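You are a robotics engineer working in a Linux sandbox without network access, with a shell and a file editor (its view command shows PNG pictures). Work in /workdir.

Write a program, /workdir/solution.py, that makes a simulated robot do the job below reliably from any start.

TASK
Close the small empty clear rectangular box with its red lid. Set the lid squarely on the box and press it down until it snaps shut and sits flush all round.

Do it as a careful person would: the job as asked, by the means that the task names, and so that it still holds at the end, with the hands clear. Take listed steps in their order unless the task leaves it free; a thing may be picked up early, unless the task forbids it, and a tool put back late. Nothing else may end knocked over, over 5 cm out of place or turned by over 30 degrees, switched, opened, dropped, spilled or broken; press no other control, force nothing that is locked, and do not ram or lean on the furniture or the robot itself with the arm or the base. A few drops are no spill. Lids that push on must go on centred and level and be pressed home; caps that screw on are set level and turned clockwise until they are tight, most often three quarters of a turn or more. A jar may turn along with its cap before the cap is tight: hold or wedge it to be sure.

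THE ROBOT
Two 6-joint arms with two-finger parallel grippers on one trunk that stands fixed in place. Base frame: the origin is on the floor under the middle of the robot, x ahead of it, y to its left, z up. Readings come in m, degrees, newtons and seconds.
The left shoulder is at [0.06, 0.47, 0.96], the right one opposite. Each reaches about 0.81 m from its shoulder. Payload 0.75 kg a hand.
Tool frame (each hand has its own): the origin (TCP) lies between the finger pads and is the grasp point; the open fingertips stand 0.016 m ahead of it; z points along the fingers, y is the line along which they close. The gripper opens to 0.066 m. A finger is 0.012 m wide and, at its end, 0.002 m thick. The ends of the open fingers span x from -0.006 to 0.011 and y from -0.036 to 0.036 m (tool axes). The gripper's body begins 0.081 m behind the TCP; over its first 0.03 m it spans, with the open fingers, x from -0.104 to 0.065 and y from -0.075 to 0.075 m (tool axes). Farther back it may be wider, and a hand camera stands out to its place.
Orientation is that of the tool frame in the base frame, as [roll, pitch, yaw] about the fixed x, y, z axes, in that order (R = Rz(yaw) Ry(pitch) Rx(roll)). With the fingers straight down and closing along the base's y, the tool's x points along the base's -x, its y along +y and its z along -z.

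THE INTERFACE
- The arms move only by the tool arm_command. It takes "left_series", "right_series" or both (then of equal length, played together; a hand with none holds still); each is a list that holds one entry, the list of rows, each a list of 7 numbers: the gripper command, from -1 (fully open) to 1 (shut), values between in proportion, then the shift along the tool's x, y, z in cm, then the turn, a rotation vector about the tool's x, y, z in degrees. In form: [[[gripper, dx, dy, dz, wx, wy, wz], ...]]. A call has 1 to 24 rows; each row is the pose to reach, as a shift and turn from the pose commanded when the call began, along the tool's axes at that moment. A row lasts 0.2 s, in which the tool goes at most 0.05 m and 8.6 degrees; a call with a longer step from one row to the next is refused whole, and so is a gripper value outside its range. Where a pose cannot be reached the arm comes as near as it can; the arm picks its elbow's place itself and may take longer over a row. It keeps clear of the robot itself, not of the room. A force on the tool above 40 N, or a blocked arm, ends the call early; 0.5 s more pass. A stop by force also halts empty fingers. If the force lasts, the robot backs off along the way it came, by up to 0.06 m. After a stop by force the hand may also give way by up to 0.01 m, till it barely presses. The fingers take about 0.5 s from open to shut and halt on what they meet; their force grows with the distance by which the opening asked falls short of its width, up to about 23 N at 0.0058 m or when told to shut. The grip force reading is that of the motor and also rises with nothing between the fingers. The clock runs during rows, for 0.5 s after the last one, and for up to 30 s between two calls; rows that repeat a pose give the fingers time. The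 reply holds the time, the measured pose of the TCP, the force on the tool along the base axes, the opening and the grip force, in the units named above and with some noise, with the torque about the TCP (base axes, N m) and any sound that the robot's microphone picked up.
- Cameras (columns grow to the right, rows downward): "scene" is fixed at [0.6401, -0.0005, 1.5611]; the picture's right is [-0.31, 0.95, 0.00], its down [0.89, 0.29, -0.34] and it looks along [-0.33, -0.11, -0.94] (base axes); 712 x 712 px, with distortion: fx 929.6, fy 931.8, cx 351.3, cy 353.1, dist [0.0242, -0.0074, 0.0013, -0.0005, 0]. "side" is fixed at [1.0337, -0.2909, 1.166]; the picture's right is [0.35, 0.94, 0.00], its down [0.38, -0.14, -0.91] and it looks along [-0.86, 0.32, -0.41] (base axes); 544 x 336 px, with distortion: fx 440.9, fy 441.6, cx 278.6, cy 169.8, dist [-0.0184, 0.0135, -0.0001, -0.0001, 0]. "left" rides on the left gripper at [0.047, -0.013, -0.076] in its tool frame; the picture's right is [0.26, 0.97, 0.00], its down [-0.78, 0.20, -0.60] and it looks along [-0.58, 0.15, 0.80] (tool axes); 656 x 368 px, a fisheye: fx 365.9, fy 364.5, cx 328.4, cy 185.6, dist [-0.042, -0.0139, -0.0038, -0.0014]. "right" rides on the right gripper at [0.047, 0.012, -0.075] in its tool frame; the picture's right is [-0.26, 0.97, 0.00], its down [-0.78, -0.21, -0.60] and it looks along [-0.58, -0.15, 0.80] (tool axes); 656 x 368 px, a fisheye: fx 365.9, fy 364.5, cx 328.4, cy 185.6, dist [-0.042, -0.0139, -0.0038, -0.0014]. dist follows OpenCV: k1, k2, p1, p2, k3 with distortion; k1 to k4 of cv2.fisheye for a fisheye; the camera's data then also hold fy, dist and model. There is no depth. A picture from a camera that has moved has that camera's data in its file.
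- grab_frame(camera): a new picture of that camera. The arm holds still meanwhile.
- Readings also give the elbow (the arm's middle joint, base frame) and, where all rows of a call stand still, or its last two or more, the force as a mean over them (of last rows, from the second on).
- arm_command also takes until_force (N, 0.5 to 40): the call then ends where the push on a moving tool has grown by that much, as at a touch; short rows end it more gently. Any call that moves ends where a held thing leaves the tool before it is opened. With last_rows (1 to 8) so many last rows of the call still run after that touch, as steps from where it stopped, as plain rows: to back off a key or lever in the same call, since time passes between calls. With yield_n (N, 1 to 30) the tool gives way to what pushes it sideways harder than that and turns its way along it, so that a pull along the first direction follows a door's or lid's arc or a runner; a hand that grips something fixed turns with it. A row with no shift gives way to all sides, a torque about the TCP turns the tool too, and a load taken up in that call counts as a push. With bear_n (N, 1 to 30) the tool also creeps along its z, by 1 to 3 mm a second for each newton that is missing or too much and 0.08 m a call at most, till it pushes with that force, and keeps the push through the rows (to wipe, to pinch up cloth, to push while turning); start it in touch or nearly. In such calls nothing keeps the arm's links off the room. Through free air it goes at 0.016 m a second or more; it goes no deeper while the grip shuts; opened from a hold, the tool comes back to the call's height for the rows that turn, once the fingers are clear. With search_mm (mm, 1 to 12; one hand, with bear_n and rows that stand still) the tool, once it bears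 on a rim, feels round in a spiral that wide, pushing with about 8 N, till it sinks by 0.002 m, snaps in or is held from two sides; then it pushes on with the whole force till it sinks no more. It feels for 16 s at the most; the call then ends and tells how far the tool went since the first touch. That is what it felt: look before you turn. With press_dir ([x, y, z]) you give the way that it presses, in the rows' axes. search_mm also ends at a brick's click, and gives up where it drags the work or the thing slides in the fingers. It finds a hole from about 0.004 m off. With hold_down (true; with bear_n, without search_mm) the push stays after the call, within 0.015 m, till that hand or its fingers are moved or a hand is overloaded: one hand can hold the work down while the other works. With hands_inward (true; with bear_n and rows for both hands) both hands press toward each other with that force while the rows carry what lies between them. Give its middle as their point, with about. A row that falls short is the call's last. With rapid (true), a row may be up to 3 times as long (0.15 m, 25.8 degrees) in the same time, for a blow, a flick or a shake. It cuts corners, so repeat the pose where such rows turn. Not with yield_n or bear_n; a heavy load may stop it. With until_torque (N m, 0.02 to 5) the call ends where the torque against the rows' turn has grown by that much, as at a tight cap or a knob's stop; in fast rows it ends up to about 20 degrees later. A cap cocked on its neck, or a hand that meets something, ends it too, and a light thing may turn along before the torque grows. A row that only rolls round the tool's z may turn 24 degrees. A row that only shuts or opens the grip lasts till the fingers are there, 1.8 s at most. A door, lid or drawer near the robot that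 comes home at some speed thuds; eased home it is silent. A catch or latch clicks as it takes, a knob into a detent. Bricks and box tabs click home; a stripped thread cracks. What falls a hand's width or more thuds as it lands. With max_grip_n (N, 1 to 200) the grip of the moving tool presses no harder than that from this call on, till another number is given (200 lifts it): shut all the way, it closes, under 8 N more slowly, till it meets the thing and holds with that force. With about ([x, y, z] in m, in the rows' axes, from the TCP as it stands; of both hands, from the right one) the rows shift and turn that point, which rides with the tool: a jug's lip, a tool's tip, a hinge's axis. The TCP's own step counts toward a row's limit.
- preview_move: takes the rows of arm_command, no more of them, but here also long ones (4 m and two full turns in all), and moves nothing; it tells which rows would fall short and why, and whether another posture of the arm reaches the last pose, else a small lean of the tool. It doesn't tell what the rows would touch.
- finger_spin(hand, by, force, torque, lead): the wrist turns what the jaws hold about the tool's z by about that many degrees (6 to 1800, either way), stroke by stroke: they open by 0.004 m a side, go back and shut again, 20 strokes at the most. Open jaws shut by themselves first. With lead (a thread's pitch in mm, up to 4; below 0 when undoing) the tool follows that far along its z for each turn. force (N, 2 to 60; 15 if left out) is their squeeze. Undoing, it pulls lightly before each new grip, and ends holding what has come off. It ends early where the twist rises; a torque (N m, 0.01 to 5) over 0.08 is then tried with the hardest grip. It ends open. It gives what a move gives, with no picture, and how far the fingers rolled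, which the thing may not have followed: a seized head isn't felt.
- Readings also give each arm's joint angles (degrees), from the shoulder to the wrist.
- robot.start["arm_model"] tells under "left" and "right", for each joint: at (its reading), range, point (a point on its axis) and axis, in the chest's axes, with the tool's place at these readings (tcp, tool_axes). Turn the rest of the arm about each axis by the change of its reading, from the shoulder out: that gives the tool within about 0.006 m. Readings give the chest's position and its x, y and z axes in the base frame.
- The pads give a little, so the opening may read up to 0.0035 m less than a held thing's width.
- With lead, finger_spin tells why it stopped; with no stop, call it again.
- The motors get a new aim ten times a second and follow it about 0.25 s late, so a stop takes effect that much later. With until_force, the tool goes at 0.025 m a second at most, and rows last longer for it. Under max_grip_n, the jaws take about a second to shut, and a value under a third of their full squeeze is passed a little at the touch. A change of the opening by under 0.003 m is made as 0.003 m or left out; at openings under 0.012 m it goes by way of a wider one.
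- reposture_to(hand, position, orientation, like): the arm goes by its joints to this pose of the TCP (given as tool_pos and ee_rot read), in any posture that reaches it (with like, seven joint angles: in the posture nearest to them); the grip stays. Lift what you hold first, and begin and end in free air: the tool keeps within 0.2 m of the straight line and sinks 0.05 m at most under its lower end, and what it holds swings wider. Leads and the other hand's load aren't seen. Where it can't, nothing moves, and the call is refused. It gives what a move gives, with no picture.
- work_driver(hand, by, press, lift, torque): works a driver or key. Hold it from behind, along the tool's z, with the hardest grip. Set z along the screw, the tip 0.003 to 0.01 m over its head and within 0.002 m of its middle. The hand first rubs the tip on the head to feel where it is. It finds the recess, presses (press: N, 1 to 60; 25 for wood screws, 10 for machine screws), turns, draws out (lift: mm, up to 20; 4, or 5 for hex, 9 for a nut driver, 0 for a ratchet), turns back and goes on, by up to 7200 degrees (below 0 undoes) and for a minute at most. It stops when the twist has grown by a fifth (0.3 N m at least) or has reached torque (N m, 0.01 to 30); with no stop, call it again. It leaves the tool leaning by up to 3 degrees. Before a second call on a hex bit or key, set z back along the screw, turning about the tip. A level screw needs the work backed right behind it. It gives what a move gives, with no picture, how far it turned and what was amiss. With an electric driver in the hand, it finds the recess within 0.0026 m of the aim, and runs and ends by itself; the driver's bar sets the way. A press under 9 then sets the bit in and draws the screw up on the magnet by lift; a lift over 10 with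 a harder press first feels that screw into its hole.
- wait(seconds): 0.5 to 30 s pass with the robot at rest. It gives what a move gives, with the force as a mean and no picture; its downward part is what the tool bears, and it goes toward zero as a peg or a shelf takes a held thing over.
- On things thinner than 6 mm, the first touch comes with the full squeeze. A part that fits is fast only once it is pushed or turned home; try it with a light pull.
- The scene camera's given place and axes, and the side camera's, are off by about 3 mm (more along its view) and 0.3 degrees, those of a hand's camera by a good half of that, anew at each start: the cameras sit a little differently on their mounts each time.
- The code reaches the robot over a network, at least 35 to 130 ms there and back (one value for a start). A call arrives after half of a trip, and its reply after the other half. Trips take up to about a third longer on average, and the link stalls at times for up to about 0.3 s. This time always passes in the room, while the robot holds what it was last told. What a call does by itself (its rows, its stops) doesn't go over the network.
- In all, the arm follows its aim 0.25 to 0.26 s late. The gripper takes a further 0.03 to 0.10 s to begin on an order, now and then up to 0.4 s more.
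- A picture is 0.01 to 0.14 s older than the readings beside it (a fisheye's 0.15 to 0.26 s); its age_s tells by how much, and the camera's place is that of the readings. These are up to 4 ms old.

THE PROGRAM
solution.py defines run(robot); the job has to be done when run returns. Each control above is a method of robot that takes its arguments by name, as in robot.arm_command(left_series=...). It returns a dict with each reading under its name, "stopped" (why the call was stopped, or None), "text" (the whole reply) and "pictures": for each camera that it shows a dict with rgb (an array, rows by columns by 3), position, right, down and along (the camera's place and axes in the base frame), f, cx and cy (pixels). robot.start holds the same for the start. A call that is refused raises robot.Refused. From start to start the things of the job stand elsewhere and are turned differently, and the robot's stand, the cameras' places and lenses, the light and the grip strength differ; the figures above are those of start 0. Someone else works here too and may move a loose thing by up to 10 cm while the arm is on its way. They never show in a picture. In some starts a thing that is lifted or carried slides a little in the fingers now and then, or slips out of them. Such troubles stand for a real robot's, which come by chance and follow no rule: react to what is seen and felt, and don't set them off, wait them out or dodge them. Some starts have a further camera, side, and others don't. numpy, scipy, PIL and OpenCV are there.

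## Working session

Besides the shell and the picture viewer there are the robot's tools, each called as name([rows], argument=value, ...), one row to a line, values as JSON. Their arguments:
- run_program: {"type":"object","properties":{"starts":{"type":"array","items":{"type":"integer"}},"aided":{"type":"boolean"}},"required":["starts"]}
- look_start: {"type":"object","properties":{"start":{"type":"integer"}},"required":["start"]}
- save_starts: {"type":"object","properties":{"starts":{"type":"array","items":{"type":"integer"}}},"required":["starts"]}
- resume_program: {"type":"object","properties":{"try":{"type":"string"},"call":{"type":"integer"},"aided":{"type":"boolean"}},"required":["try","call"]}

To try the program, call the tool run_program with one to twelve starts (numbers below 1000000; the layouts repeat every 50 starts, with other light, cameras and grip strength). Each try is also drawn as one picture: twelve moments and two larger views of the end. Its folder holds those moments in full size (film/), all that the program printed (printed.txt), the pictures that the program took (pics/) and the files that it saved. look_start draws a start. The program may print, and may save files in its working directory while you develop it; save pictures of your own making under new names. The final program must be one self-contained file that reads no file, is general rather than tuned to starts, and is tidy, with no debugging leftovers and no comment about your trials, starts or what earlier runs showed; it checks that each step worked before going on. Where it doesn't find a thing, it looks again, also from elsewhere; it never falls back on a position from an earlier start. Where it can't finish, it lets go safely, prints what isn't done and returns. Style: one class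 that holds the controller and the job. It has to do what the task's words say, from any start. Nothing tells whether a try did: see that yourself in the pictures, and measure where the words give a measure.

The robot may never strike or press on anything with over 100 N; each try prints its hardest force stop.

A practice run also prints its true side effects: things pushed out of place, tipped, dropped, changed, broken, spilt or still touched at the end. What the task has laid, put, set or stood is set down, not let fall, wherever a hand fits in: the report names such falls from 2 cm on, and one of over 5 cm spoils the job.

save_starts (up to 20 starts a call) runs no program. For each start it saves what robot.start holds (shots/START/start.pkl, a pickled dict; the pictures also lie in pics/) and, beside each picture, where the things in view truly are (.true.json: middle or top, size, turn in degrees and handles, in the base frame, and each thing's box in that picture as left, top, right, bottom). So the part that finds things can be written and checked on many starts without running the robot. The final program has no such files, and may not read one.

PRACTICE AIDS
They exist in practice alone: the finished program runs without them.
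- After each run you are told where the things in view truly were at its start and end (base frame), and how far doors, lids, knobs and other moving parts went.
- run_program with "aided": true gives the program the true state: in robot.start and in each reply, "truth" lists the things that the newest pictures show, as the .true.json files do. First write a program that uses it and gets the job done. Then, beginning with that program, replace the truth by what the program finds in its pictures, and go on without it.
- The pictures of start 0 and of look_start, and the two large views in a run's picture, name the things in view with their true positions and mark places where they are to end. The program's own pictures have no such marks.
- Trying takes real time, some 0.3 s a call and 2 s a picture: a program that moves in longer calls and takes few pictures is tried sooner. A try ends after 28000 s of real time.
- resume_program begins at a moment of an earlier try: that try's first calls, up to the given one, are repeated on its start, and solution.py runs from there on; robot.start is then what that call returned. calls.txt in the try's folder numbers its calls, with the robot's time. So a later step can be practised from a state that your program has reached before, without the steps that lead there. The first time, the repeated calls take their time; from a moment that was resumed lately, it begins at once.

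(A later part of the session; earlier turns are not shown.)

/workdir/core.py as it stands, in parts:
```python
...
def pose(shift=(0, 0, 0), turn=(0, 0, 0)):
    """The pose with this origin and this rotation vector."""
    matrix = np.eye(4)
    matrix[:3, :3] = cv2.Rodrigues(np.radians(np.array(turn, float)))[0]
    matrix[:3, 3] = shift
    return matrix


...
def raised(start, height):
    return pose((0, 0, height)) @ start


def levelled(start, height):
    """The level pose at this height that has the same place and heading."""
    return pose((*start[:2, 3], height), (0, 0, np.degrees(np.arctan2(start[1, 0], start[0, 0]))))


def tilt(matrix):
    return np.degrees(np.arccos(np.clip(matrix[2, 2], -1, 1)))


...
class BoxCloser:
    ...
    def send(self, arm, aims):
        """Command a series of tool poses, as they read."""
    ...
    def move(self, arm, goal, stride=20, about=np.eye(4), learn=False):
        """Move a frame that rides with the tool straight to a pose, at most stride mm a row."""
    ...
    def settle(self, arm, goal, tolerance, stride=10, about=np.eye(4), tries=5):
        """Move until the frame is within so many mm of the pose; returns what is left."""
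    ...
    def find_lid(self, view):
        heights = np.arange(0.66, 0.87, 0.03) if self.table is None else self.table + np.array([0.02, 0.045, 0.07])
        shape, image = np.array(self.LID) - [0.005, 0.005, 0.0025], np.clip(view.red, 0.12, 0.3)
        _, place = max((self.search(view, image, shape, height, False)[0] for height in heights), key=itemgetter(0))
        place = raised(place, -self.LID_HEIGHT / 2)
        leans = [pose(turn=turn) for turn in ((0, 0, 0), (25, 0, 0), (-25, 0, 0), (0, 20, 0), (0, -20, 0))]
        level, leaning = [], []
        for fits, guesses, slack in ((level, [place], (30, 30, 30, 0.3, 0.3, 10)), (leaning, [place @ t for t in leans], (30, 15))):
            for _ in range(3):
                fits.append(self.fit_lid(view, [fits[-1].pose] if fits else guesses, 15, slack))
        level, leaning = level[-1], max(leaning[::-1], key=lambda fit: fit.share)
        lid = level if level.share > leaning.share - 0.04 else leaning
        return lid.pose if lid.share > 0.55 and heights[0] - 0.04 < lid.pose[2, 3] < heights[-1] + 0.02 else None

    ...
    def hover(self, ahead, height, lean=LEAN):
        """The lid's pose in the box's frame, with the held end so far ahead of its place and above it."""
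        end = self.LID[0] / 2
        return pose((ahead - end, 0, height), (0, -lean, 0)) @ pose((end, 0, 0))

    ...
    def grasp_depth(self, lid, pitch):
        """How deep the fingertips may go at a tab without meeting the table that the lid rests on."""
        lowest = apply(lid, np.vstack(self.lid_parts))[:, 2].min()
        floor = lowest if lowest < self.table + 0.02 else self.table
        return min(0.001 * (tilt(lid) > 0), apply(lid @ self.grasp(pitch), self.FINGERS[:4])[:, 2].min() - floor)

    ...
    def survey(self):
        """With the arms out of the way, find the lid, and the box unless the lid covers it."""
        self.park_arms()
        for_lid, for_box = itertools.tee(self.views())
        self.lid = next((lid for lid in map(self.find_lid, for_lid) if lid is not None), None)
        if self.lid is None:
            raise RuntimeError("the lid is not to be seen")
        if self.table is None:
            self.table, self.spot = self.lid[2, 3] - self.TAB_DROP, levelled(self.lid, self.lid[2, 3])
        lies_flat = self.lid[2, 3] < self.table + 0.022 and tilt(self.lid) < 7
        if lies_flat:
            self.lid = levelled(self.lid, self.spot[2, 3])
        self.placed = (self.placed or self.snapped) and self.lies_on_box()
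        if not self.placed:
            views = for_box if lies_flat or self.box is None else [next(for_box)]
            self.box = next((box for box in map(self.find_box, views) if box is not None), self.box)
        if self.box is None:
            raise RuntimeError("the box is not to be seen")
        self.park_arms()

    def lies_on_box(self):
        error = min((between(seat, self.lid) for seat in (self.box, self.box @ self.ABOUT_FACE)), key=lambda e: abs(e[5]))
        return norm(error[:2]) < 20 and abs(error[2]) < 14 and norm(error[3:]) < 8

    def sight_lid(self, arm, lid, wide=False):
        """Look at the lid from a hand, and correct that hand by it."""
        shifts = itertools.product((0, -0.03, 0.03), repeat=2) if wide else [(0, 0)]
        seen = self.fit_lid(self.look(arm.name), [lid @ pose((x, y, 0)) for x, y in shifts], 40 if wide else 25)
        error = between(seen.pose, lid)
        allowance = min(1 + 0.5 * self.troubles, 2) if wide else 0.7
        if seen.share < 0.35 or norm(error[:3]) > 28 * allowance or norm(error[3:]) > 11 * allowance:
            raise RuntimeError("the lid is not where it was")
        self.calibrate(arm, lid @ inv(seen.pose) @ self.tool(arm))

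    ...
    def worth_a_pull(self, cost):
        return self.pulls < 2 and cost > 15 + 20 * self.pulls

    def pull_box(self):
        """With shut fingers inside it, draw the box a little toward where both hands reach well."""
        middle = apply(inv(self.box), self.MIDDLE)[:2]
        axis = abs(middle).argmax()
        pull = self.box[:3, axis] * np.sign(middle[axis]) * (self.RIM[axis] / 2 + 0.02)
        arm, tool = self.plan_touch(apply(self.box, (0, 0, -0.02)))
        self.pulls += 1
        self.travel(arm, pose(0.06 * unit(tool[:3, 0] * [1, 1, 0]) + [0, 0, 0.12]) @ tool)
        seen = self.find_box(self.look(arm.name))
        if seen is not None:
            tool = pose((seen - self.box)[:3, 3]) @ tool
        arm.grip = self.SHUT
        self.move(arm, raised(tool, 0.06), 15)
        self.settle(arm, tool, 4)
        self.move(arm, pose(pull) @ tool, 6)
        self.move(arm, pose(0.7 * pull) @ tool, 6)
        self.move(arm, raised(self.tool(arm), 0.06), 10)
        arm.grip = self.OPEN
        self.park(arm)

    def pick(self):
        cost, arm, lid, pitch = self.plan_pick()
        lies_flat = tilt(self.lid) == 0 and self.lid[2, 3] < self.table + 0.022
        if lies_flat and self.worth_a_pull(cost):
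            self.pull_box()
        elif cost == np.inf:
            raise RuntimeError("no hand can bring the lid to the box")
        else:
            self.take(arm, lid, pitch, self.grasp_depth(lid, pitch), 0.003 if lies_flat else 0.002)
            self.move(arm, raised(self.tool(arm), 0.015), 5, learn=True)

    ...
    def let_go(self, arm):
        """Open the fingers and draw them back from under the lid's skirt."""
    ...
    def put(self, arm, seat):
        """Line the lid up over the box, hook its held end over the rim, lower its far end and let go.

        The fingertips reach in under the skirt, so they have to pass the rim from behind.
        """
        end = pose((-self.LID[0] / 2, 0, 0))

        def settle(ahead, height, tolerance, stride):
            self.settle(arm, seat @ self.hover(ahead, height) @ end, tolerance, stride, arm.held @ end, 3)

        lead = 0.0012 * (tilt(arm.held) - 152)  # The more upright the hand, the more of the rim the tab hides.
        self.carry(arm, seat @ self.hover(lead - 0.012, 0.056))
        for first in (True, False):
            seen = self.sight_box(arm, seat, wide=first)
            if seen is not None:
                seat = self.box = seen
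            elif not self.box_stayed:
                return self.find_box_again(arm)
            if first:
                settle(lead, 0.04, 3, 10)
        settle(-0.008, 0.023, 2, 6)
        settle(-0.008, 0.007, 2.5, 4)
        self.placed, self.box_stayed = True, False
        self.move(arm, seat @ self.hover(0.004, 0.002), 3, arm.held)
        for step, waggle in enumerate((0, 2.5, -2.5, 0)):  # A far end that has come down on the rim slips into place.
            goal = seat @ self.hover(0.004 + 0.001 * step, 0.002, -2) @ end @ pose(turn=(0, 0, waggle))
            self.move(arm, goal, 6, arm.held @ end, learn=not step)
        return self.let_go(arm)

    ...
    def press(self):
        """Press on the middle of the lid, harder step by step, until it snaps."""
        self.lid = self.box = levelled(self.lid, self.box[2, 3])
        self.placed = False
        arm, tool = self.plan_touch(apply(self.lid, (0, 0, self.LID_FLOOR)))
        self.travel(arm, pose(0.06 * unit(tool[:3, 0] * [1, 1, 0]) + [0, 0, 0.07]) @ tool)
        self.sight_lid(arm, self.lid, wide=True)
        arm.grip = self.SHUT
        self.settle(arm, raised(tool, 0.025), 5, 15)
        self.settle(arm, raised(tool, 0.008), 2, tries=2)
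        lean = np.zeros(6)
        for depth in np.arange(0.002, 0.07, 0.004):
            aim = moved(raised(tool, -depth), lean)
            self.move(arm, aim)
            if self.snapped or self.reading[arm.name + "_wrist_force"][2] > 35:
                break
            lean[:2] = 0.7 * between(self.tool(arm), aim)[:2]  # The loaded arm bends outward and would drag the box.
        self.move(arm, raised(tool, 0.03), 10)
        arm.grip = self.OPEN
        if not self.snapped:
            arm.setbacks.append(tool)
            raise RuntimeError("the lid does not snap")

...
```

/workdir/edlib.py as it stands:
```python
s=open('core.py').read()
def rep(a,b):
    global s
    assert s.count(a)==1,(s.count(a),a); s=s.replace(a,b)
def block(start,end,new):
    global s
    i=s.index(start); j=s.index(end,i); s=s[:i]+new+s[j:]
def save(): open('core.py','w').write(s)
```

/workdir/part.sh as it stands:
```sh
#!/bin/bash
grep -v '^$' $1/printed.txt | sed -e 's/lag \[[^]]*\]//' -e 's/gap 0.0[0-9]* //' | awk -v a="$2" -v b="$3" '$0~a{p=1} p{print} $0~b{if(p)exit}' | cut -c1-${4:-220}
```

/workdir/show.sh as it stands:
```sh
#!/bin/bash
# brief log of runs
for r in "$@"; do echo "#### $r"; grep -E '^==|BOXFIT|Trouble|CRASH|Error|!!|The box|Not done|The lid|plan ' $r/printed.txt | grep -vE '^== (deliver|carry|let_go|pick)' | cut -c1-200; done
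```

```bash
cd /workdir && for r in 115 122; do tail -n 3020 runs/026_start$r/printed.txt | grep -v '^$' | tail -12 | sed -e 's/lag \[[^]]*\]//' | cut -c1-220; grep '== press' -B8 runs/026_start$r/printed.txt | cut -c1-200; done; ./part.sh runs/026_start127 '^== take call 3' '^== recover' 220;  ./part.sh runs/026_start127 '^== take call 9' 'lid right' 220; ./part.sh runs/026_start115 'BOXFIT.*wide' '^== survey' 220
```

```text
    135 l err [ 0.4 -1.3  0.2 -0.3 -0.  -0.4] q [45. 37. 80.  5. 44. -5.] F [-1.0, 1.2, -7.4] gap 0.0   box [0.444, 0.061, 0.75] 152.0 t0 lid [0.444, 0.061, 0.779] -28.0 t0
== survey call 135 t 210.0
    136 l err [-0.2 -1.2 -0.1 -0.4 -0.   0. ] q [45. 30. 73.  4. 59. -3.] F [0.9, 1.4, -8.5] gap 0.0658   box [0.444, 0.061, 0.75] 152.0 t0 lid [0.444, 0.061, 0.779] -28.0 t0
    137 l err [-3.6 -1.   1.7 -1.2 -0.7 -0.2] q [  3. -17. 115.   1.  81.   3.] F [12.7, -2.0, 2.9] gap 0.0658   box [0.444, 0.061, 0.75] 152.0 t0
  [138] lid scene share 0.91 [0.4421 0.0682 0.7623] rpy [ -0.1   0.1 151.9] d [ -1.9   4.2 -11.6   0.1  -0.1  -1.1]  box [0.444, 0.061, 0.75] 152.0 t0
  [138] lid scene share 0.91 [0.4422 0.0682 0.7624] rpy [ -0.3   0.1 151.9] d [ 0.  -0.   0.1  0.1 -0.1  0. ]  box [0.444, 0.061, 0.75] 152.0 t0
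  [138] lid scene share 0.91 [0.4421 0.0682 0.7623] rpy [ -0.4   0.2 151.9] d [-0.   0.1 -0.1  0.1 -0.1 -0. ]  box [0.444, 0.061, 0.75] 152.0 t0
  [138] lid scene share 0.98 [0.4415 0.0719 0.7513] rpy [ -4.9  -6.5 153.2] d [ -2.5   7.9 -22.6   7.3   3.5  -0.1]  box [0.444, 0.061, 0.75] 152.0 t0
  [138] lid scene share 0.94 [0.4415 0.0698 0.7567] rpy [  1.1  -2.8 152.7] d [-0.  -2.1  5.4 -7.  -0.5 -0. ]  box [0.444, 0.061, 0.75] 152.0 t0
  [138] lid scene share 0.93 [0.4421 0.0685 0.7621] rpy [ -3.3   1.4 151.7] d [ 0.6 -1.3  5.4  2.  -5.8 -1.1]  box [0.444, 0.061, 0.75] 152.0 t0
  box None
The lid snapped, but is not seen to sit flush.
    118 l err [-0.4  2.8 -1.9  0.4  0.   0.4] q [51. 17. 93. -2. 62. 25.] F [-0.4, 0.7, -8.5] gap 0.0659 lag [-0.2   0.06 -1.5   0.45  0.27  0.47]  box [0.441, 0.064, 0.75] 152.0 t0 lid [0.441, 0.064,
    119 l err [-0.2  1.4  1.1 -0.6 -1.   0.2] q [  3. -17. 115.   1.  81.   3.] F [11.8, -1.7, 2.1] gap 0.0659 lag [-0.2   0.06 -1.5   0.45  0.27  0.47]  box [0.441, 0.064, 0.75] 152.0 t0
  [120] lid scene share 0.96 [0.4393 0.0712 0.7634] rpy [ -0.1   0.1 152.4] d [ -0.7   3.2 -10.5   0.1  -0.1  -0.6]  box [0.441, 0.064, 0.75] 152.0 t0
  [120] lid scene share 0.96 [0.4393 0.0713 0.7632] rpy [ -0.3   0.1 152.4] d [-0.   0.1 -0.2  0.1 -0.1 -0. ]  box [0.441, 0.064, 0.75] 152.0 t0
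  [120] lid scene share 0.94 [0.4393 0.0713 0.7633] rpy [ -0.4   0.2 152.4] d [ 0.  -0.   0.2  0.1 -0.1 -0. ]  box [0.441, 0.064, 0.75] 152.0 t0
  [120] lid scene share 0.94 [0.4393 0.0716 0.7632] rpy [ -3.2   1.3 152.2] d [ -0.7   3.6 -10.7   2.3  -2.6  -0.8]  box [0.441, 0.064, 0.75] 152.0 t0
  [120] lid scene share 0.92 [0.4393 0.0716 0.7632] rpy [ -3.6   1.4 152.2] d [-0.   0.  -0.   0.3 -0.3  0. ]  box [0.441, 0.064, 0.75] 152.0 t0
  [120] lid scene share 0.92 [0.4392 0.0717 0.7628] rpy [ -3.5   1.2 152.2] d [-0.   0.1 -0.4 -0.   0.2  0. ]  box [0.441, 0.064, 0.75] 152.0 t0
== press call 120 t 184.7
    131 l err [-0.8  0.1 -3.8 -0.1  0.5  0. ] q [46. 31. 94. -5. 37.  4.] F [-0.2, -0.8, -9.1] gap 0.0   box [0.424, 0.103, 0.75] 166.0 t0 lid [0.424, 0.103, 0.779] -14.0 t0
== survey call 131 t 224.0
    132 l err [ 0.2 -0.  -3.  -0.1  0.2  0. ] q [46. 22. 87. -4. 52.  2.] F [0.5, -1.0, -8.6] gap 0.0655   box [0.424, 0.103, 0.75] 166.0 t0 lid [0.424, 0.103, 0.779] -14.0 t0
    133 l err [-1.1 -1.3  1.1 -0.6 -0.6 -0.1] q [  4. -17. 115.   1.  81.   4.] F [13.1, -3.2, 1.7] gap 0.0655   box [0.424, 0.103, 0.75] 166.0 t0 lid [0.424, 0.103, 0.779] -14.0 t0
  [134] lid scene share 0.95 [0.4203 0.1005 0.761 ] rpy [ -0.1   0.1 165.3] d [ -3.7   0.5 -12.1   0.   -0.1   0.3]  box [0.424, 0.103, 0.75] 166.0 t0 lid [0.424, 0.103, 0.779] -14.0 t0
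  [134] lid scene share 0.95 [0.4203 0.1005 0.7611] rpy [ -0.1   0.2 165.3] d [ 0.   0.   0.1  0.  -0.1  0. ]  box [0.424, 0.103, 0.75] 166.0 t0 lid [0.424, 0.103, 0.779] -14.0 t0
  [134] lid scene share 0.95 [0.4204 0.1005 0.7612] rpy [ -0.2   0.4 165.3] d [ 0.  -0.   0.1  0.  -0.1 -0. ]  box [0.424, 0.103, 0.75] 166.0 t0 lid [0.424, 0.103, 0.779] -14.0 t0
  [134] lid scene share 0.99 [0.4199 0.1004 0.7569] rpy [  3.9  -5.5 165.7] d [ -4.1   0.4 -16.2  -2.4   6.3   0.9]  box [0.424, 0.103, 0.75] 166.0 t0 lid [0.424, 0.103, 0.779] -14.0 t0
  [134] lid scene share 0.98 [0.4198 0.1006 0.7562] rpy [  2.8  -6.6 165.7] d [-0.1  0.1 -0.7  1.4  0.8 -0.1]  box [0.424, 0.103, 0.75] 166.0 t0 lid [0.424, 0.103, 0.779] -14.0 t0
  [134] lid scene share 0.99 [0.4198 0.1004 0.7562] rpy [  5.8  -7.1 165.8] d [-0.1 -0.2 -0.1 -2.8  1.3  0.4]  box [0.424, 0.103, 0.75] 166.0 t0 lid [0.424, 0.103, 0.779] -14.0 t0
  box [0.418  0.0992 0.7636] rpy [  0.    0.  165.5]
The lid snapped, but is not seen to sit flush.
    119 l err [-1.2 -1.2 -1.1 -0.2 -0.   0.2] q [ 60.   9. 108. -24.  51.  58.] F [1.3, -1.2, -9.2] gap 0.0659 lag [-0.17  0.14 -1.66  0.66 -0.24  0.39]  box [0.422, 0.104, 0.75] 166.0 t0 lid [0.421, 
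    120 l err [-2.2  0.1  0.5 -0.6 -0.5  0.1] q [  4. -17. 115.   1.  81.   4.] F [13.0, -0.6, 1.6] gap 0.0659 lag [-0.17  0.14 -1.66  0.66 -0.24  0.39]  box [0.422, 0.104, 0.75] 166.0 t0 lid [0.421, 
  [121] lid scene share 0.78 [0.4168 0.1021 0.7609] rpy [ -0.1   0.3 165.1] d [ -3.2   2.1 -12.2   0.   -0.3   0.1]  box [0.422, 0.104, 0.75] 166.0 t0 lid [0.421, 0.104, 0.785] -14.0 t4
  [121] lid scene share 0.78 [0.4168 0.102  0.7612] rpy [ -0.2   0.6 165.1] d [ 0.  -0.   0.3  0.  -0.3  0. ]  box [0.422, 0.104, 0.75] 166.0 t0 lid [0.421, 0.104, 0.785] -14.0 t4
  [121] lid scene share 0.78 [0.4168 0.1021 0.7613] rpy [ -0.3   0.9 165.1] d [-0.   0.   0.1  0.  -0.3  0. ]  box [0.422, 0.104, 0.75] 166.0 t0 lid [0.421, 0.104, 0.785] -14.0 t4
  [121] lid scene share 0.87 [0.4176 0.1018 0.7689] rpy [ -2.2   7.2 165. ] d [-2.4  1.8 -4.2  0.3 -7.5  0.2]  box [0.422, 0.104, 0.75] 166.0 t0 lid [0.421, 0.104, 0.785] -14.0 t4
  [121] lid scene share 0.85 [0.4176 0.1018 0.7691] rpy [ -2.2   7.4 165. ] d [-0.  -0.   0.2 -0.1 -0.2 -0. ]  box [0.422, 0.104, 0.75] 166.0 t0 lid [0.421, 0.104, 0.785] -14.0 t4
  [121] lid scene share 0.87 [0.4176 0.1018 0.7691] rpy [ -2.1   7.4 165. ] d [-0.   0.   0.  -0.  -0.1 -0. ]  box [0.422, 0.104, 0.75] 166.0 t0 lid [0.421, 0.104, 0.785] -14.0 t4
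== press call 121 t 206.5
== take call 3 t 6.7 right [ 0.5247 -0.1101  0.7291] rpy [ 0.   0.  44.9] 22 0.0 0.003
    4 r err [-0.  -1.5 -1.1  0.5  0.1 -0.3] q [ 34.  12. 101.   6.  45. -14.] F [-7.0, -6.5, 2.4]   box [0.359, 0.059, 0.75] -51.0 t0 lid [0.53, -0.106, 0.738] -135.0 t0
    5 r err [-1.1  2.  -1.4  0.2  0.1  0. ] q [ 35.  26. 109.  10.  24. -19.] F [3.3, 2.5, 5.7]   box [0.359, 0.059, 0.75] -51.0 t0 lid [0.53, -0.106, 0.738] -135.0 t0
  [6] lid right share 1.00 [ 0.5431 -0.1268  0.7309] rpy [ 5.7  0.  34.7] d [ 18.4 -16.6   1.9   4.4   3.7 -10.3]  box [0.359, 0.059, 0.75] -51.0 t0 lid [0.53, -0.106, 0.738] -135.0 t0
Trouble: the lid is not where it was
== recover call 6 t 14.4
== take call 9 t 19.6 right [ 0.5246 -0.1101  0.7291] rpy [ 0.   0.  44.9] 22 0.0 0.003
    10 r err [-1.9 -0.2 -2.4  0.1  0.3 -0.1] q [ 34.  12. 101.   6.  45. -14.] F [-8.9, -6.9, 0.3]   box [0.359, 0.059, 0.75] -51.0 t0 lid [0.53, -0.106, 0.738] -135.0 t0
    11 r err [-1.3  1.1  1.   0.3  0.3 -0.2] q [ 34.  26. 109.  11.  24. -19.] F [2.4, 2.1, 6.2]   box [0.359, 0.059, 0.75] -51.0 t0 lid [0.53, -0.106, 0.738] -135.0 t0
  [12] lid right share 1.00 [ 0.543  -0.1262  0.7307] rpy [ 5.6  0.  34.8] d [ 18.3 -16.    1.7   4.3   3.6 -10.2]  box [0.359, 0.059, 0.75] -51.0 t0 lid [0.53, -0.106, 0.738] -135.0 t0
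  BOXFIT left wide share 0.85 d [-1.1  4.1  0.9 -0.4 -0.6 -0.4] rel [ 4.6 -0.2 68.2 -0.1 -8.8  0.1] true [ 0.9  0.5 70.5] yaw 0.0 tilt 11
    66 l err [-0.8 -0.   1.3  0.   0.3 -0. ] q [ 55.  23. 114. -35.  23.  60.] F [-6.5, 9.3, 4.6]  
  [67] lid left share 1.00 [0.4268 0.0727 0.8203] rpy [  0.   -9.7 -27.9] d [-0.3 -0.3  0.3  0.1 -0.   0.2]  box [0.419, 0.07, 0.75] 152.0 t0 lid [0.425, 0.066, 0.838] -28.0 t11
  held: tip front [-81.1  -1.2  -7.4] rot [  0.3 -18.4   0.4] gap 0.049
     cal left [ 1.   0.4  0.4 -1.1 -1.6  0.4] rest [ 2.7 -1.9  1.3 -0.3 -0.6 -0. ]
  BOXFIT left near share 0.87 d [ 0.6 -0.5 -0.3  0.2  0.3  0.4] rel [  8.1  -0.5  56.6  -0.2 -10.3  -0.2] true [ 7.2 -0.8 57.5] yaw 0.0 tilt 11
    68 l err [ 1.2  0.5 -0.5 -0.2  0.1 -0. ] q [ 56.  24. 118. -44.  20.  71.] F [0.9, -1.4, 5.0]  
    69 l err [-2.   0.1 -0.6 -0.4  0.  -0.1] q [ 57.  26. 118. -52.  18.  79.] F [-0.7, 3.6, 3.0]  
    70 l err [-0.3  3.6 -0.9  0.5 -0.   0.3] q [ 56.  28. 116. -49.  19.  75.] F [-5.4, 8.7, 4.9]   box [0.421, 0.07, 0.75] 152.0 t0 lid [0.419, 0.072, 0.797] -28.0 t11
    71 l err [-2.   1.2 -0.5  0.1 -0.  -0. ] q [ 53.  30. 107. -13.  31.  38.] F [-9.7, 10.3, 4.3]  
    72 l err [-1.  -1.5 -0.7  0.2  0.3 -0.2] q [ 53.  31. 105. -14.  32.  41.] F [-5.7, 8.9, 4.7]   box [0.426, 0.071, 0.75] 155.0 t0 lid [0.426, 0.071, 0.781] -25.0 t1
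    73 l err [ 3.8 -3.8  9.8 -1.1 -0.8  0.5] q [ 52.  29. 106. -12.  31.  34.] F [6.2, -11.1, -6.9]   box [0.431, 0.066, 0.75] 154.0 t0 lid [0.429, 0.063, 0.794] -29.0 t2
    74 l err [ 2.4 -3.6  7.2 -0.6 -0.5 -0.3] q [ 53.  30. 105. -13.  32.  37.] F [-6.5, 8.3, 11.5]   box [0.431, 0.067, 0.751] 154.0 t0 lid [0.429, 0.065, 0.791] -27.0 t2
== let_go call 74 t 115.3 left
    76 l err [ 2.  -4.9 10.5 -0.9 -0.5 -0.4] q [ 54.  25. 109. -13.  33.  38.] F [8.9, -10.7, -7.2]   box [0.431, 0.066, 0.75] 154.0 t0 lid [0.43, 0.065, 0.786] -27.0 t5
== survey call 76 t 119.1
```

```bash
cd /workdir && for r in 024_start19:95 026_start115:76; do ./part.sh runs/${r%:*} "^== survey call ${r#*:}" '^== pick' 170 | grep 'lid scene'; echo; done
cat > ed12.py <<'EOF'
from edlib import *
rep("0.001 * (tilt(lid) > 0)","0.001 * (not self.lies_flat(lid))")
rep('''        lies_flat = tilt(self.lid) == 0 and self.lid[2, 3] < self.table + 0.022
        if lies_flat and self.worth_a_pull(cost):''','''        if self.lies_flat(self.lid) and self.worth_a_pull(cost):''')
rep("0.003 if lies_flat else 0.002)","0.003 if self.lies_flat(lid) else 0.002)")
rep('''        lies_flat = self.lid[2, 3] < self.table + 0.022 and tilt(self.lid) < 7
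        if lies_flat:
            self.lid = levelled(self.lid, self.spot[2, 3])
        self.placed = (self.placed or self.snapped) and self.lies_on_box()
        if not self.placed:
            views = for_box if lies_flat or self.box is None else [next(for_box)]
''','''        if self.lies_flat(self.lid):
            self.lid = levelled(self.lid, self.spot[2, 3])
        self.placed = (self.placed or self.snapped) and abs(self.lid - self.box)[2, 3] < 0.014 and tilt(self.lid) < 8
        if not self.placed:
            views = for_box if self.lies_flat(self.lid) else [next(for_box)]
''')
block('''    def lies_on_box(self):''','''    def sight_lid(self''','''    def lies_flat(self, lid):
        return lid[2, 3] < self.table + 0.022 and tilt(lid) < 7

''')
rep("lid = level if level.share > leaning.share - 0.04 else leaning","lid = level if level.share > leaning.share - (0.1 if self.placed or self.snapped else 0.05) else leaning")
rep("norm(error[:3]) > 28 * allowance or norm(error[3:]) > 11 * allowance","norm(error[:3]) > 30 * allowance or norm(error[3:]) > 14 * allowance")
rep("if wide else 0.7","if wide else 0.6")
rep('''        self.lid = self.box = levelled(self.lid, self.box[2, 3])
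        self.placed = False
''','''        self.lid = self.box = levelled(self.lid, self.box[2, 3])
''')
rep('''        arm.grip = self.SHUT
        self.settle(arm, raised(tool, 0.025), 5, 15)
''','''        arm.grip, self.placed = self.SHUT, False
        self.settle(arm, raised(tool, 0.025), 5, 15)
''')
block('''        for step, waggle in enumerate''','''        return self.let_go(arm)''','''        self.move(arm, seat @ self.hover(0.005, 0.002, -2) @ end, 6, arm.held @ end)
        # A far end that has come down on the rim slips into place with a waggle.
        self.send(arm, [arm.aim @ pose(turn=(0, 0, angle)) for angle in (1.5, 3, 3, 0, -3, -3, -1, 0, 0)])
''')
save()
EOF
python3 ed12.py && python3 -c "import core"
```

```text
  [98] lid scene share 0.70 [0.4592 0.1111 0.767 ] rpy [ -0.2  -0.  149.7] d [ -0.8   1.1 -10.    0.2  -0.1  -0.3]  box [0.47, 0.112, 0.75] 150.0 t0 lid [0.464, 0.111, 0.
  [98] lid scene share 0.90 [0.46   0.1108 0.7782] rpy [ -6.9   9.7 148.7] d [  0.    0.8   1.2   1.  -11.8  -0.7]  box [0.47, 0.112, 0.75] 150.0 t0 lid [0.464, 0.111, 0.
  [98] lid scene share 0.72 [0.4593 0.1111 0.7672] rpy [ -0.4   0.  149.7] d [ 0.1 -0.   0.2  0.2 -0.1 -0. ]  box [0.47, 0.112, 0.75] 150.0 t0 lid [0.464, 0.111, 0.79] -3
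  [98] lid scene share 0.90 [0.46   0.1108 0.7783] rpy [ -7.1   9.9 148.7] d [-0.   0.   0.1  0.1 -0.3  0. ]  box [0.47, 0.112, 0.75] 150.0 t0 lid [0.464, 0.111, 0.79] -3
  [98] lid scene share 0.72 [0.4593 0.1112 0.7672] rpy [ -0.6   0.  149.7] d [ 0.   0.  -0.   0.2 -0.1 -0. ]  box [0.47, 0.112, 0.75] 150.0 t0 lid [0.464, 0.111, 0.79] -3
  [98] lid scene share 0.89 [0.46   0.1108 0.7783] rpy [ -7.1   9.9 148.7] d [-0.  0.  0. -0. -0. -0.]  box [0.47, 0.112, 0.75] 150.0 t0 lid [0.464, 0.111, 0.79] -31.0 t1

  [79] lid scene share 0.88 [0.4285 0.0711 0.7715] rpy [ -0.2   0.1 152.3] d [ 0.5  1.1 -2.4  0.1 -0.2 -0.7]  box [0.431, 0.066, 0.75] 154.0 t0
  [79] lid scene share 0.88 [0.4285 0.0711 0.7715] rpy [ -0.4   0.2 152.3] d [-0.   0.   0.   0.1 -0.2 -0. ]  box [0.431, 0.066, 0.75] 154.0 t0
  [79] lid scene share 0.87 [0.4285 0.071  0.7718] rpy [ -0.5   0.4 152.3] d [ 0.1 -0.1  0.3  0.1 -0.2 -0. ]  box [0.431, 0.066, 0.75] 154.0 t0
  [79] lid scene share 0.91 [0.4292 0.07   0.7768] rpy [ -7.7   4.7 151.4] d [ 1.2 -0.   2.9  4.7 -7.8 -1.3]  box [0.431, 0.066, 0.75] 154.0 t0
  [79] lid scene share 0.90 [0.4292 0.0699 0.7771] rpy [ -8.1   4.9 151.4] d [ 0.  -0.1  0.3  0.2 -0.4 -0. ]  box [0.431, 0.066, 0.75] 154.0 t0
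  [79] lid scene share 0.90 [0.4293 0.0698 0.7773] rpy [ -8.1   4.9 151.4] d [ 0.1 -0.1  0.2  0.   0.   0. ]  box [0.431, 0.066, 0.75] 154.0 t0
```

run_program(starts=[164,165,169,172,177,153,156,157,159,173,174,176], aided=true)

```text
start 164: the program ran to its end; ended at 167 s after 92 calls; force stops 0; side effects: none; picture: runs/027_start164/film.png
truly, at the start (base frame, m): sample box middle [0.336, 0.082, 0.75], turned -13.0 degrees; lid middle [0.35, -0.1, 0.738], turned 180.0 degrees; kitchen scale tare button middle [0.559, -0.17, 0.739], slid to -0.0 (shut 0.0, open 0.002); sanding block middle [0.6, -0.265, 0.735], turned -178.0 degrees; kitchen scale middle [0.645, -0.115, 0.729], turned -90.0 degrees; rubber stamp middle [0.575, -0.345, 0.759], turned 180.0 degrees
truly, at the end (base frame, m): sample box middle [0.377, 0.073, 0.75], turned -15.0 degrees; rubber stamp middle [0.575, -0.345, 0.759], turned 180.0 degrees; ink pad middle [0.605, -0.445, 0.728], turned -90.0 degrees; sanding block middle [0.6, -0.265, 0.735], turned -178.0 degrees
truly, parts that move: kitchen scale tare button slides from 0 (shut) to 2 (open) mm: -0 at the start, -0 to -0 on the way, -0 at the end

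start 165: the program ran to its end; ended at 221 s after 137 calls; force stops 0; side effects: none; picture: runs/027_start165/film.png
truly, at the start (base frame, m): sample box middle [0.419, 0.07, 0.75], turned 152.0 degrees; lid middle [0.53, -0.177, 0.738], turned -135.0 degrees; kitchen scale tare button middle [0.728, -0.078, 0.739], slid to -0.0 (shut 0.0, open 0.002); storage box middle [0.494, 0.416, 0.788], turned -129.0 degrees
truly, at the end (base frame, m): sample box middle [0.431, 0.06, 0.75], turned 155.0 degrees; storage box middle [0.494, 0.416, 0.788], turned -129.0 degrees; plastic dish middle [0.399, 0.724, 0.739], turned -135.0 degrees
truly, parts that move: kitchen scale tare button slides from 0 (shut) to 2 (open) mm: -0 at the start, -0 to -0 on the way, -0 at the end

start 169: the program ran to its end; ended at 139 s after 82 calls; force stops 0; side effects: none; picture: runs/027_start169/film.png
truly, at the start (base frame, m): sample box middle [0.465, 0.116, 0.75], turned 150.0 degrees; lid middle [0.566, -0.141, 0.738], turned -135.0 degrees; storage box middle [0.529, 0.451, 0.788], turned -129.0 degrees
truly, at the end (base frame, m): sample box middle [0.475, 0.112, 0.75], turned 152.0 degrees; storage box middle [0.529, 0.451, 0.788], turned -129.0 degrees; plastic dish middle [0.434, 0.759, 0.739], turned -135.0 degrees; lid middle [0.475, 0.112, 0.779], turned -28.0 degrees
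truly, parts that move: kitchen scale tare button slides from 0 (shut) to 2 (open) mm: -0 at the start, -0 to -0 on the way, -0 at the end

start 172: the program ran to its end; ended at 399 s after 217 calls; force stops 2, the hardest at 48 N; side effects: none; picture: runs/027_start172/film.png
truly, at the start (base frame, m): sample box middle [0.415, 0.105, 0.75], turned 164.0 degrees; lid middle [0.53, -0.106, 0.738], turned -135.0 degrees; storage box middle [0.494, 0.486, 0.788], turned -129.0 degrees; kitchen scale middle [0.75, 0.092, 0.729], turned -45.0 degrees; kitchen scale tare button middle [0.728, -0.008, 0.739], slid to -0.0 (shut 0.0, open 0.002)
truly, at the end (base frame, m): sample box middle [0.424, 0.103, 0.75], turned 164.0 degrees; storage box middle [0.454, 0.49, 0.788], turned -144.0 degrees
truly, parts that move: kitchen scale tare button slides from 0 (shut) to 2 (open) mm: -0 at the start, -0 to -0 on the way, -0 at the end

start 177: the program ran to its end; ended at 100 s after 60 calls; force stops 0; side effects: none; picture: runs/027_start177/film.png
truly, at the start (base frame, m): sample box middle [0.359, 0.059, 0.75], turned -51.0 degrees; lid middle [0.53, -0.106, 0.738], turned -135.0 degrees; storage box middle [0.494, 0.486, 0.788], turned -129.0 degrees
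truly, at the end (base frame, m): sample box middle [0.357, 0.06, 0.75], turned -51.0 degrees; storage box middle [0.494, 0.486, 0.788], turned -129.0 degrees
truly, parts that move: kitchen scale tare button slides from 0 (shut) to 2 (open) mm: -0 at the start, -0 to -0 on the way, -0 at the end

start 153: the program ran to its end; ended at 133 s after 83 calls; force stops 0; side effects: none; picture: runs/027_start153/film.png
truly, at the start (base frame, m): sample box middle [0.397, 0.04, 0.75], turned -22.0 degrees; lid middle [0.53, -0.177, 0.738], turned -135.0 degrees; storage box middle [0.493, 0.416, 0.788], turned -129.0 degrees; kitchen scale tare button middle [0.728, -0.078, 0.739], slid to -0.0 (shut 0.0, open 0.002)
truly, at the end (base frame, m): sample box middle [0.408, 0.035, 0.75], turned -20.0 degrees; storage box middle [0.493, 0.416, 0.788], turned -129.0 degrees; plastic dish middle [0.399, 0.724, 0.739], turned -135.0 degrees; cord lock without plunger middle [0.398, 0.741, 0.73], turned -95.0 degrees; cord lock middle [0.36, 0.75, 0.73], turned -125.0 degrees; cord lock middle [0.383, 0.755, 0.73], turned 15.0 degrees
truly, parts that move: kitchen scale tare button slides from 0 (shut) to 2 (open) mm: -0 at the start, -0 to -0 on the way, -0 at the end; black cord lock plunger slides from 0 (shut) to 3 (open) mm: -0 at the start, -0 to -0 on the way, -0 at the end

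start 156: the program ran to its end; ended at 141 s after 85 calls; force stops 0; side effects: none; picture: runs/027_start156/film.png
truly, at the start (base frame, m): sample box middle [0.438, 0.038, 0.75], turned 132.0 degrees; storage box middle [0.493, 0.416, 0.788], turned -129.0 degrees; lid middle [0.53, -0.177, 0.738], turned -135.0 degrees
truly, at the end (base frame, m): sample box middle [0.443, 0.033, 0.75], turned 133.0 degrees; storage box middle [0.493, 0.416, 0.788], turned -129.0 degrees
truly, parts that move: black cord lock plunger slides from 0 (shut) to 3 (open) mm: -0 at the start, -0 to -0 on the way, -0 at the end; kitchen scale tare button slides from 0 (shut) to 2 (open) mm: -0 at the start, -0 to -0 on the way, -0 at the end

start 157: the program ran to its end; ended at 105 s after 61 calls; force stops 0; side effects: none; picture: runs/027_start157/film.png
truly, at the start (base frame, m): sample box middle [0.346, 0.11, 0.75], turned -106.0 degrees; lid middle [0.35, -0.1, 0.738], turned 180.0 degrees; kitchen scale tare button middle [0.559, -0.17, 0.739], slid to -0.0 (shut 0.0, open 0.002); storage box middle [0.743, 0.345, 0.788], turned -174.0 degrees; sanding block middle [0.6, -0.265, 0.735], turned -178.0 degrees; kitchen scale middle [0.645, -0.115, 0.729], turned -90.0 degrees
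truly, at the end (base frame, m): sample box middle [0.347, 0.114, 0.75], turned -106.0 degrees; rubber stamp middle [0.575, -0.345, 0.759], turned 180.0 degrees; ink pad middle [0.605, -0.445, 0.728], turned -90.0 degrees; lid middle [0.347, 0.114, 0.779], turned 74.0 degrees; sanding block middle [0.6, -0.265, 0.735], turned -178.0 degrees
truly, parts that move: kitchen scale tare button slides from 0 (shut) to 2 (open) mm: -0 at the start, -0 to -0 on the way, -0 at the end

start 159: the program ran to its end; ended at 100 s after 63 calls; force stops 0; side effects: none; picture: runs/027_start159/film.png
truly, at the start (base frame, m): sample box middle [0.367, 0.142, 0.75], turned 69.0 degrees; storage box middle [0.458, 0.451, 0.788], turned -129.0 degrees; lid middle [0.495, -0.141, 0.738], turned -135.0 degrees; kitchen scale middle [0.714, 0.057, 0.729], turned -45.0 degrees; metal scoop middle [0.82, 0.276, 0.741], turned -131.0 degrees; round tub middle [0.653, 0.655, 0.774], turned -135.0 degrees
truly, at the end (base frame, m): sample box middle [0.37, 0.146, 0.75], turned 71.0 degrees; storage box middle [0.458, 0.451, 0.788], turned -129.0 degrees; lid middle [0.37, 0.146, 0.779], turned -109.0 degrees; plastic dish middle [0.364, 0.759, 0.739], turned -135.0 degrees; cord lock without plunger middle [0.363, 0.776, 0.73], turned -95.0 degrees
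truly, parts that move: burred cord lock plunger slides from 0 (shut) to 3 (open) mm: -0 at the start, -0 to -0 on the way, -0 at the end; black cord lock plunger slides from 0 (shut) to 3 (open) mm: -0 at the start, -0 to -0 on the way, -0 at the end; kitchen scale tare button slides from 0 (shut) to 2 (open) mm: -0 at the start, -0 to -0 on the way, -0 at the end

start 173: the program ran to its end; ended at 100 s after 61 calls; force stops 1, the hardest at 40 N; side effects: none; picture: runs/027_start173/film.png
truly, at the start (base frame, m): sample box middle [0.525, 0.013, 0.75], turned 43.0 degrees; lid middle [0.53, -0.177, 0.738], turned -135.0 degrees; storage box middle [0.493, 0.416, 0.788], turned -129.0 degrees; kitchen scale middle [0.75, 0.021, 0.729], turned -45.0 degrees; kitchen scale tare button middle [0.728, -0.078, 0.739], slid to -0.0 (shut 0.0, open 0.002)
truly, at the end (base frame, m): sample box middle [0.533, 0.015, 0.75], turned 43.0 degrees; storage box middle [0.493, 0.416, 0.788], turned -129.0 degrees; plastic dish middle [0.399, 0.724, 0.739], turned -135.0 degrees; cord lock middle [0.36, 0.75, 0.73], turned -125.0 degrees; cord lock middle [0.422, 0.756, 0.73], turned -165.0 degrees; cord lock middle [0.397, 0.781, 0.73], turned 65.0 degrees
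truly, parts that move: kitchen scale tare button slides from 0 (shut) to 2 (open) mm: -0 at the start, -0 to -0 on the way, -0 at the end; burred cord lock plunger slides from 0 (shut) to 3 (open) mm: -0 at the start, -0 to -0 on the way, -0 at the end

start 174: the program ran to its end; ended at 99 s after 61 calls; force stops 0; side effects: none; picture: runs/027_start174/film.png
truly, at the start (base frame, m): sample box middle [0.416, 0.078, 0.75], turned 58.0 degrees; lid middle [0.566, -0.141, 0.738], turned -135.0 degrees; storage box middle [0.529, 0.451, 0.788], turned -129.0 degrees
truly, at the end (base frame, m): sample box middle [0.418, 0.083, 0.75], turned 59.0 degrees; storage box middle [0.529, 0.451, 0.788], turned -129.0 degrees; lid middle [0.418, 0.083, 0.779], turned -121.0 degrees
truly, parts that move: kitchen scale tare button slides from 0 (shut) to 2 (open) mm: -0 at the start, -0 to -0 on the way, -0 at the end

start 176: the program ran to its end; ended at 94 s after 58 calls; force stops 0; side effects: none; picture: runs/027_start176/film.png
truly, at the start (base frame, m): sample box middle [0.396, 0.051, 0.75], turned -170.0 degrees; storage box middle [0.529, 0.451, 0.788], turned -129.0 degrees; lid middle [0.566, -0.141, 0.738], turned -135.0 degrees
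truly, at the end (base frame, m): sample box middle [0.404, 0.048, 0.75], turned -170.0 degrees; storage box middle [0.529, 0.451, 0.788], turned -129.0 degrees; plastic dish middle [0.434, 0.759, 0.739], turned -135.0 degrees
truly, parts that move: kitchen scale tare button slides from 0 (shut) to 2 (open) mm: -0 at the start, -0 to -0 on the way, -0 at the end
```

```bash
cd /workdir && ./show.sh runs/027_start* | grep -v '^== survey' | grep -v BOXFIT
```

```text
#### runs/027_start153
  plan 4.2 right [ 0.5326 -0.1778  0.727 ] rpy [ 0.   0.  44.7] 18 3.0 s
== take call 3 t 5.7 right [ 0.5326 -0.1778  0.727 ] rpy [ 0.   0.  44.7] 18 0.0 0.003
== hand_over call 19 t 30.4 right [ 0.4732 -0.0782  0.839 ] rpy [  0.   0. 100.] left 22
== take call 28 t 44.1 left [ 0.4732 -0.0791  0.837 ] rpy [  0.1  -0.2 -79.9] 22 0.001 0.0015
== put call 46 t 71.2 left [0.3992 0.0406 0.769 ] rpy [  0.    0.  -22.7]
== press call 69 t 107.8
   !! 79 heard: snap
The box is shut.
#### runs/027_start156
  plan 5.5 right [ 0.5339 -0.1871  0.7336] rpy [ 0.   0.  45.1] 18 5.7 s
== take call 3 t 6.2 right [ 0.5339 -0.1871  0.7336] rpy [ 0.   0.  45.1] 18 0.0 0.003
== hand_over call 18 t 33.7 right [0.449  0.0092 0.8456] rpy [ 0.  0. 80.] left 14
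== take call 27 t 46.8 left [0.4502 0.0084 0.8453] rpy [   0.3   -0.2 -100. ] 14 0.001 0.0015
== put call 47 t 77.2 left [0.4393 0.0304 0.7756] rpy [  0.    0.  -47.9]
== press call 69 t 112.1
   !! 81 heard: snap
The box is shut.
#### runs/027_start157
  plan 10.1 right [ 0.3548 -0.1058  0.7247] rpy [  0.    0.  179.7] 10 0.6 s
== take call 3 t 6.0 right [ 0.3548 -0.1058  0.7247] rpy [  0.    0.  179.7] 10 0.0 0.003
== put call 21 t 35.5 right [0.3483 0.1071 0.7667] rpy [ 0.  0. 74.]
== press call 47 t 81.0
   !! 57 heard: snap
The box is shut.
#### runs/027_start159
  plan 1.3 right [ 0.5003 -0.1465  0.7233] rpy [ 0.   0.  45.2] 18 0.8 s
== take call 3 t 6.4 right [ 0.5003 -0.1465  0.7233] rpy [ 0.   0.  45.2] 18 0.0 0.003
== put call 22 t 33.6 right [0.3691 0.1361 0.7653] rpy [ 0.   0.  68.8]
== press call 50 t 78.1
   !! 59 heard: snap
The box is shut.
#### runs/027_start164
  plan inf 1.5 s
== pull_box call 3 t 6.6
  plan 16.3 right [ 0.351  -0.0974  0.7194] rpy [  0.    0.  179.9] 10 1.6 s
== take call 14 t 35.7 right [ 0.351  -0.0974  0.7194] rpy [  0.    0.  179.9] 10 0.0 0.003
== hand_over call 32 t 66.1 right [ 0.3579 -0.0189  0.8314] rpy [  0. -10. 140.] left 18
== take call 39 t 77.9 left [ 0.3577 -0.0195  0.831 ] rpy [ -0.1   9.8 -40.1] 18 0.001 0.0015
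== put call 59 t 110.0 left [0.3725 0.0788 0.7614] rpy [  0.    0.  -15.4]
== press call 78 t 141.8
   !! 88 heard: snap
The box is shut.
#### runs/027_start165
  plan 4.7 right [ 0.5276 -0.1735  0.7223] rpy [ 0.   0.  45.5] 18 3.4 s
== take call 3 t 6.5 right [ 0.5276 -0.1735  0.7223] rpy [ 0.   0.  45.5] 18 0.0 0.003
== hand_over call 20 t 34.9 right [ 0.4796 -0.061   0.8343] rpy [  0.   0. 100.] left 18
== take call 30 t 51.2 left [ 0.478  -0.0616  0.832 ] rpy [ -0.4  -0.1 -79.9] 18 0.001 0.0015
== put call 50 t 82.8 left [0.4167 0.074  0.7643] rpy [  0.    0.  -26.8]
== find_box_again call 59 t 93.9 left
== put call 64 t 104.1 left [0.4169 0.0739 0.7643] rpy [  0.    0.  -26.6]
  plan 2.4 left [0.4296 0.0668 0.7858] rpy [ -0.1   0.1 -26.3] 14 0.1 s
== take call 84 t 136.2 left [0.4296 0.0668 0.7858] rpy [ -0.1   0.1 -26.3] 14 0.001 0.002
== put call 100 t 158.8 left [0.4169 0.0739 0.7643] rpy [  0.    0.  -26.6]
== press call 119 t 188.5
   !! 133 heard: snap
The box is shut.
#### runs/027_start169
  plan 6.1 right [ 0.5626 -0.1411  0.7249] rpy [ 0.   0.  44.8] 22 4.5 s
== take call 3 t 6.6 right [ 0.5626 -0.1411  0.7249] rpy [ 0.   0.  44.8] 22 0.0 0.003
== hand_over call 19 t 33.9 right [0.45   0.     0.8369] rpy [  0.   0. 100.] left 14
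== take call 27 t 46.4 left [ 0.4516 -0.0012  0.8356] rpy [ -0.2  -0.3 -80.2] 14 0.001 0.0015
== put call 46 t 76.7 left [0.4636 0.1179 0.7669] rpy [  0.    0.  -29.9]
== press call 67 t 112.4
   !! 78 heard: snap
The box is shut.
#### runs/027_start172
  plan 5.0 right [ 0.5318 -0.1134  0.7096] rpy [-1.7 13.8 45.2] 22 0.9 s
== take call 3 t 5.8 right [ 0.5318 -0.1134  0.7096] rpy [-1.7 13.8 45.2] 22 0.001 0.002
Trouble: the lid is not where it was
== recover call 8 t 16.5
  plan 3.1 right [ 0.5317 -0.114   0.7085] rpy [-6.  11.1 45.2] 18 0.7 s
== take call 11 t 21.6 right [ 0.5317 -0.114   0.7085] rpy [-6.  11.1 45.2] 18 0.001 0.002
Trouble: the lid is not where it was
== recover call 16 t 31.2
  plan 3.9 right [ 0.5318 -0.114   0.7087] rpy [-7.1 10.4 45.2] 22 0.7 s
== take call 19 t 37.0 right [ 0.5318 -0.114   0.7087] rpy [-7.1 10.4 45.2] 22 0.001 0.002
Trouble: the lid is not where it was
== recover call 24 t 46.9
  plan 6.0 right [ 0.53   -0.1142  0.7043] rpy [ 1.1 11.9 45.2] 14 4.5 s
== take call 27 t 52.3 right [ 0.53   -0.1142  0.7043] rpy [ 1.1 11.9 45.2] 14 0.001 0.002
== hand_over call 43 t 80.2 right [ 0.4792 -0.0155  0.8216] rpy [  0. -10. 100.] left 18
== take call 52 t 94.8 left [ 0.4799 -0.016   0.8205] rpy [  0.2   9.6 -80.1] 18 0.001 0.0015
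== put call 72 t 125.7 left [0.4201 0.1038 0.7516] rpy [  0.    0.  -15.3]
  plan 2.4 left [0.4269 0.1039 0.7692] rpy [  0.2  -0.3 -15.2] 26 0.0 s
== take call 94 t 164.4 left [0.4269 0.1039 0.7692] rpy [  0.2  -0.3 -15.2] 26 0.001 0.002
== put call 110 t 187.5 left [0.4235 0.103  0.7516] rpy [  0.    0.  -14.7]
== find_box_again call 117 t 193.1 left
== put call 122 t 203.4 left [0.43   0.1026 0.7516] rpy [  0.    0.  -14.2]
== find_box_again call 130 t 211.5 left
== put call 135 t 221.8 left [0.43   0.1026 0.7516] rpy [  0.    0.  -14.2]
   !! 147 stopped in row 4 (left hand): the force on the tool passed its limit at 40 N (the readings are from after the stop); the commanded pose is now the measured one
Trouble: the left arm was stopped: stopped in row 4 (left hand): the force on the tool passed its limit at 40 N (the readings are from after the stop); the commanded pose is now the measured one
== recover call 147 t 235.7
== find_box_again call 148 t 235.7 left
== pull_box call 150 t 242.6
Trouble: the right arm cannot reach along that way
== recover call 154 t 253.0
== find_box_again call 159 t 263.1 left
== pull_box call 161 t 268.6
   !! 165 heard: thud
   !! 165 stopped in row 14 (left hand): the held thing left the tool; the commanded pose is now the measured one
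Trouble: the left arm was stopped: stopped in row 14 (left hand): the held thing left the tool; the commanded pose is now the measured one
== recover call 165 t 279.7
  plan 40.3 left [0.5578 0.1205 0.7332] rpy [-17.6   8.  -64.9] 22 2.4 s
== take call 173 t 298.2 left [0.5578 0.1205 0.7332] rpy [-17.6   8.  -64.9] 22 0.001 0.002
   !! 178 stopped in row 3 (left hand): the force on the tool passed its limit at 48 N (the readings are from after the stop); the commanded pose is now the measured one
Trouble: the left arm was stopped: stopped in row 3 (left hand): the force on the tool passed its limit at 48 N (the readings are from after the stop); the commanded pose is now the measured one
== recover call 178 t 311.4
  plan 80.1 left [0.5604 0.1209 0.7337] rpy [ 12.1   2.8 -64.4] 22 2.5 s
== take call 181 t 317.2 left [0.5604 0.1209 0.7337] rpy [ 12.1   2.8 -64.4] 22 0.001 0.002
Trouble: the lid is not where it was
== recover call 188 t 332.3
  plan 41.2 left [0.5569 0.1195 0.7335] rpy [-27.3   5.7 -64.8] 22 2.1 s
== take call 191 t 338.4 left [0.5569 0.1195 0.7335] rpy [-27.3   5.7 -64.8] 22 0.001 0.002
Trouble: the lid is not where it was
== recover call 199 t 355.8
  plan 82.1 left [0.5605 0.1209 0.7338] rpy [ 12.2   2.8 -64.4] 22 2.7 s
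== take call 202 t 362.0 left [0.5605 0.1209 0.7338] rpy [ 12.2   2.8 -64.4] 22 0.001 0.002
Trouble: the lid is not where it was
== recover call 207 t 373.5
  plan 82.6 left [0.5605 0.1209 0.7338] rpy [ 12.4   2.9 -64.4] 18 3.0 s
== take call 210 t 379.8 left [0.5605 0.1209 0.7338] rpy [ 12.4   2.9 -64.4] 18 0.001 0.002
Trouble: the lid is not where it was
== recover call 215 t 393.0
Not done: the lid has not snapped onto the box.
#### runs/027_start173
  plan 0.6 right [ 0.5294 -0.1739  0.7283] rpy [ 0.   0.  44.7] 18 0.1 s
== take call 3 t 6.6 right [ 0.5294 -0.1739  0.7283] rpy [ 0.   0.  44.7] 18 0.0 0.003
== put call 19 t 29.5 right [0.5238 0.0164 0.7703] rpy [ 0.   0.  42.9]
== press call 43 t 68.3
   !! 56 heard: snap
   !! 58 stopped in row 3 (left hand): the force on the tool passed its limit at 40 N (the readings are from after the stop); the commanded pose is now the measured one
Trouble: the left arm was stopped: stopped in row 3 (left hand): the force on the tool passed its limit at 40 N (the readings are from after the stop); the commanded pose is now the measured one
== recover call 58 t 94.5
The box is shut.
#### runs/027_start174
  plan 0.5 right [ 0.5614 -0.1381  0.7243] rpy [ 0.  0. 45.] 18 0.4 s
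== take call 3 t 6.3 right [ 0.5614 -0.1381  0.7243] rpy [ 0.  0. 45.] 18 0.0 0.003
== put call 21 t 32.6 right [0.4085 0.0823 0.7663] rpy [ 0.   0.  57.8]
== press call 47 t 74.2
   !! 57 heard: snap
The box is shut.
#### runs/027_start176
  plan 0.5 right [ 0.5694 -0.1439  0.7271] rpy [ 0.   0.  44.7] 22 0.1 s
== take call 3 t 6.1 right [ 0.5694 -0.1439  0.7271] rpy [ 0.   0.  44.7] 22 0.0 0.003
== put call 19 t 29.1 right [0.4003 0.0517 0.7691] rpy [0.  0.  9.5]
== press call 44 t 68.4
   !! 54 heard: snap
The box is shut.
#### runs/027_start177
  plan 3.3 right [ 0.5314 -0.1061  0.728 ] rpy [ 0.  0. 45.] 22 0.3 s
== take call 3 t 5.8 right [ 0.5314 -0.1061  0.728 ] rpy [ 0.  0. 45.] 22 0.0 0.003
== put call 20 t 30.3 right [0.3599 0.0604 0.77  ] rpy [  0.    0.  129.1]
== press call 47 t 76.2
   !! 56 heard: snap
The box is shut.
```

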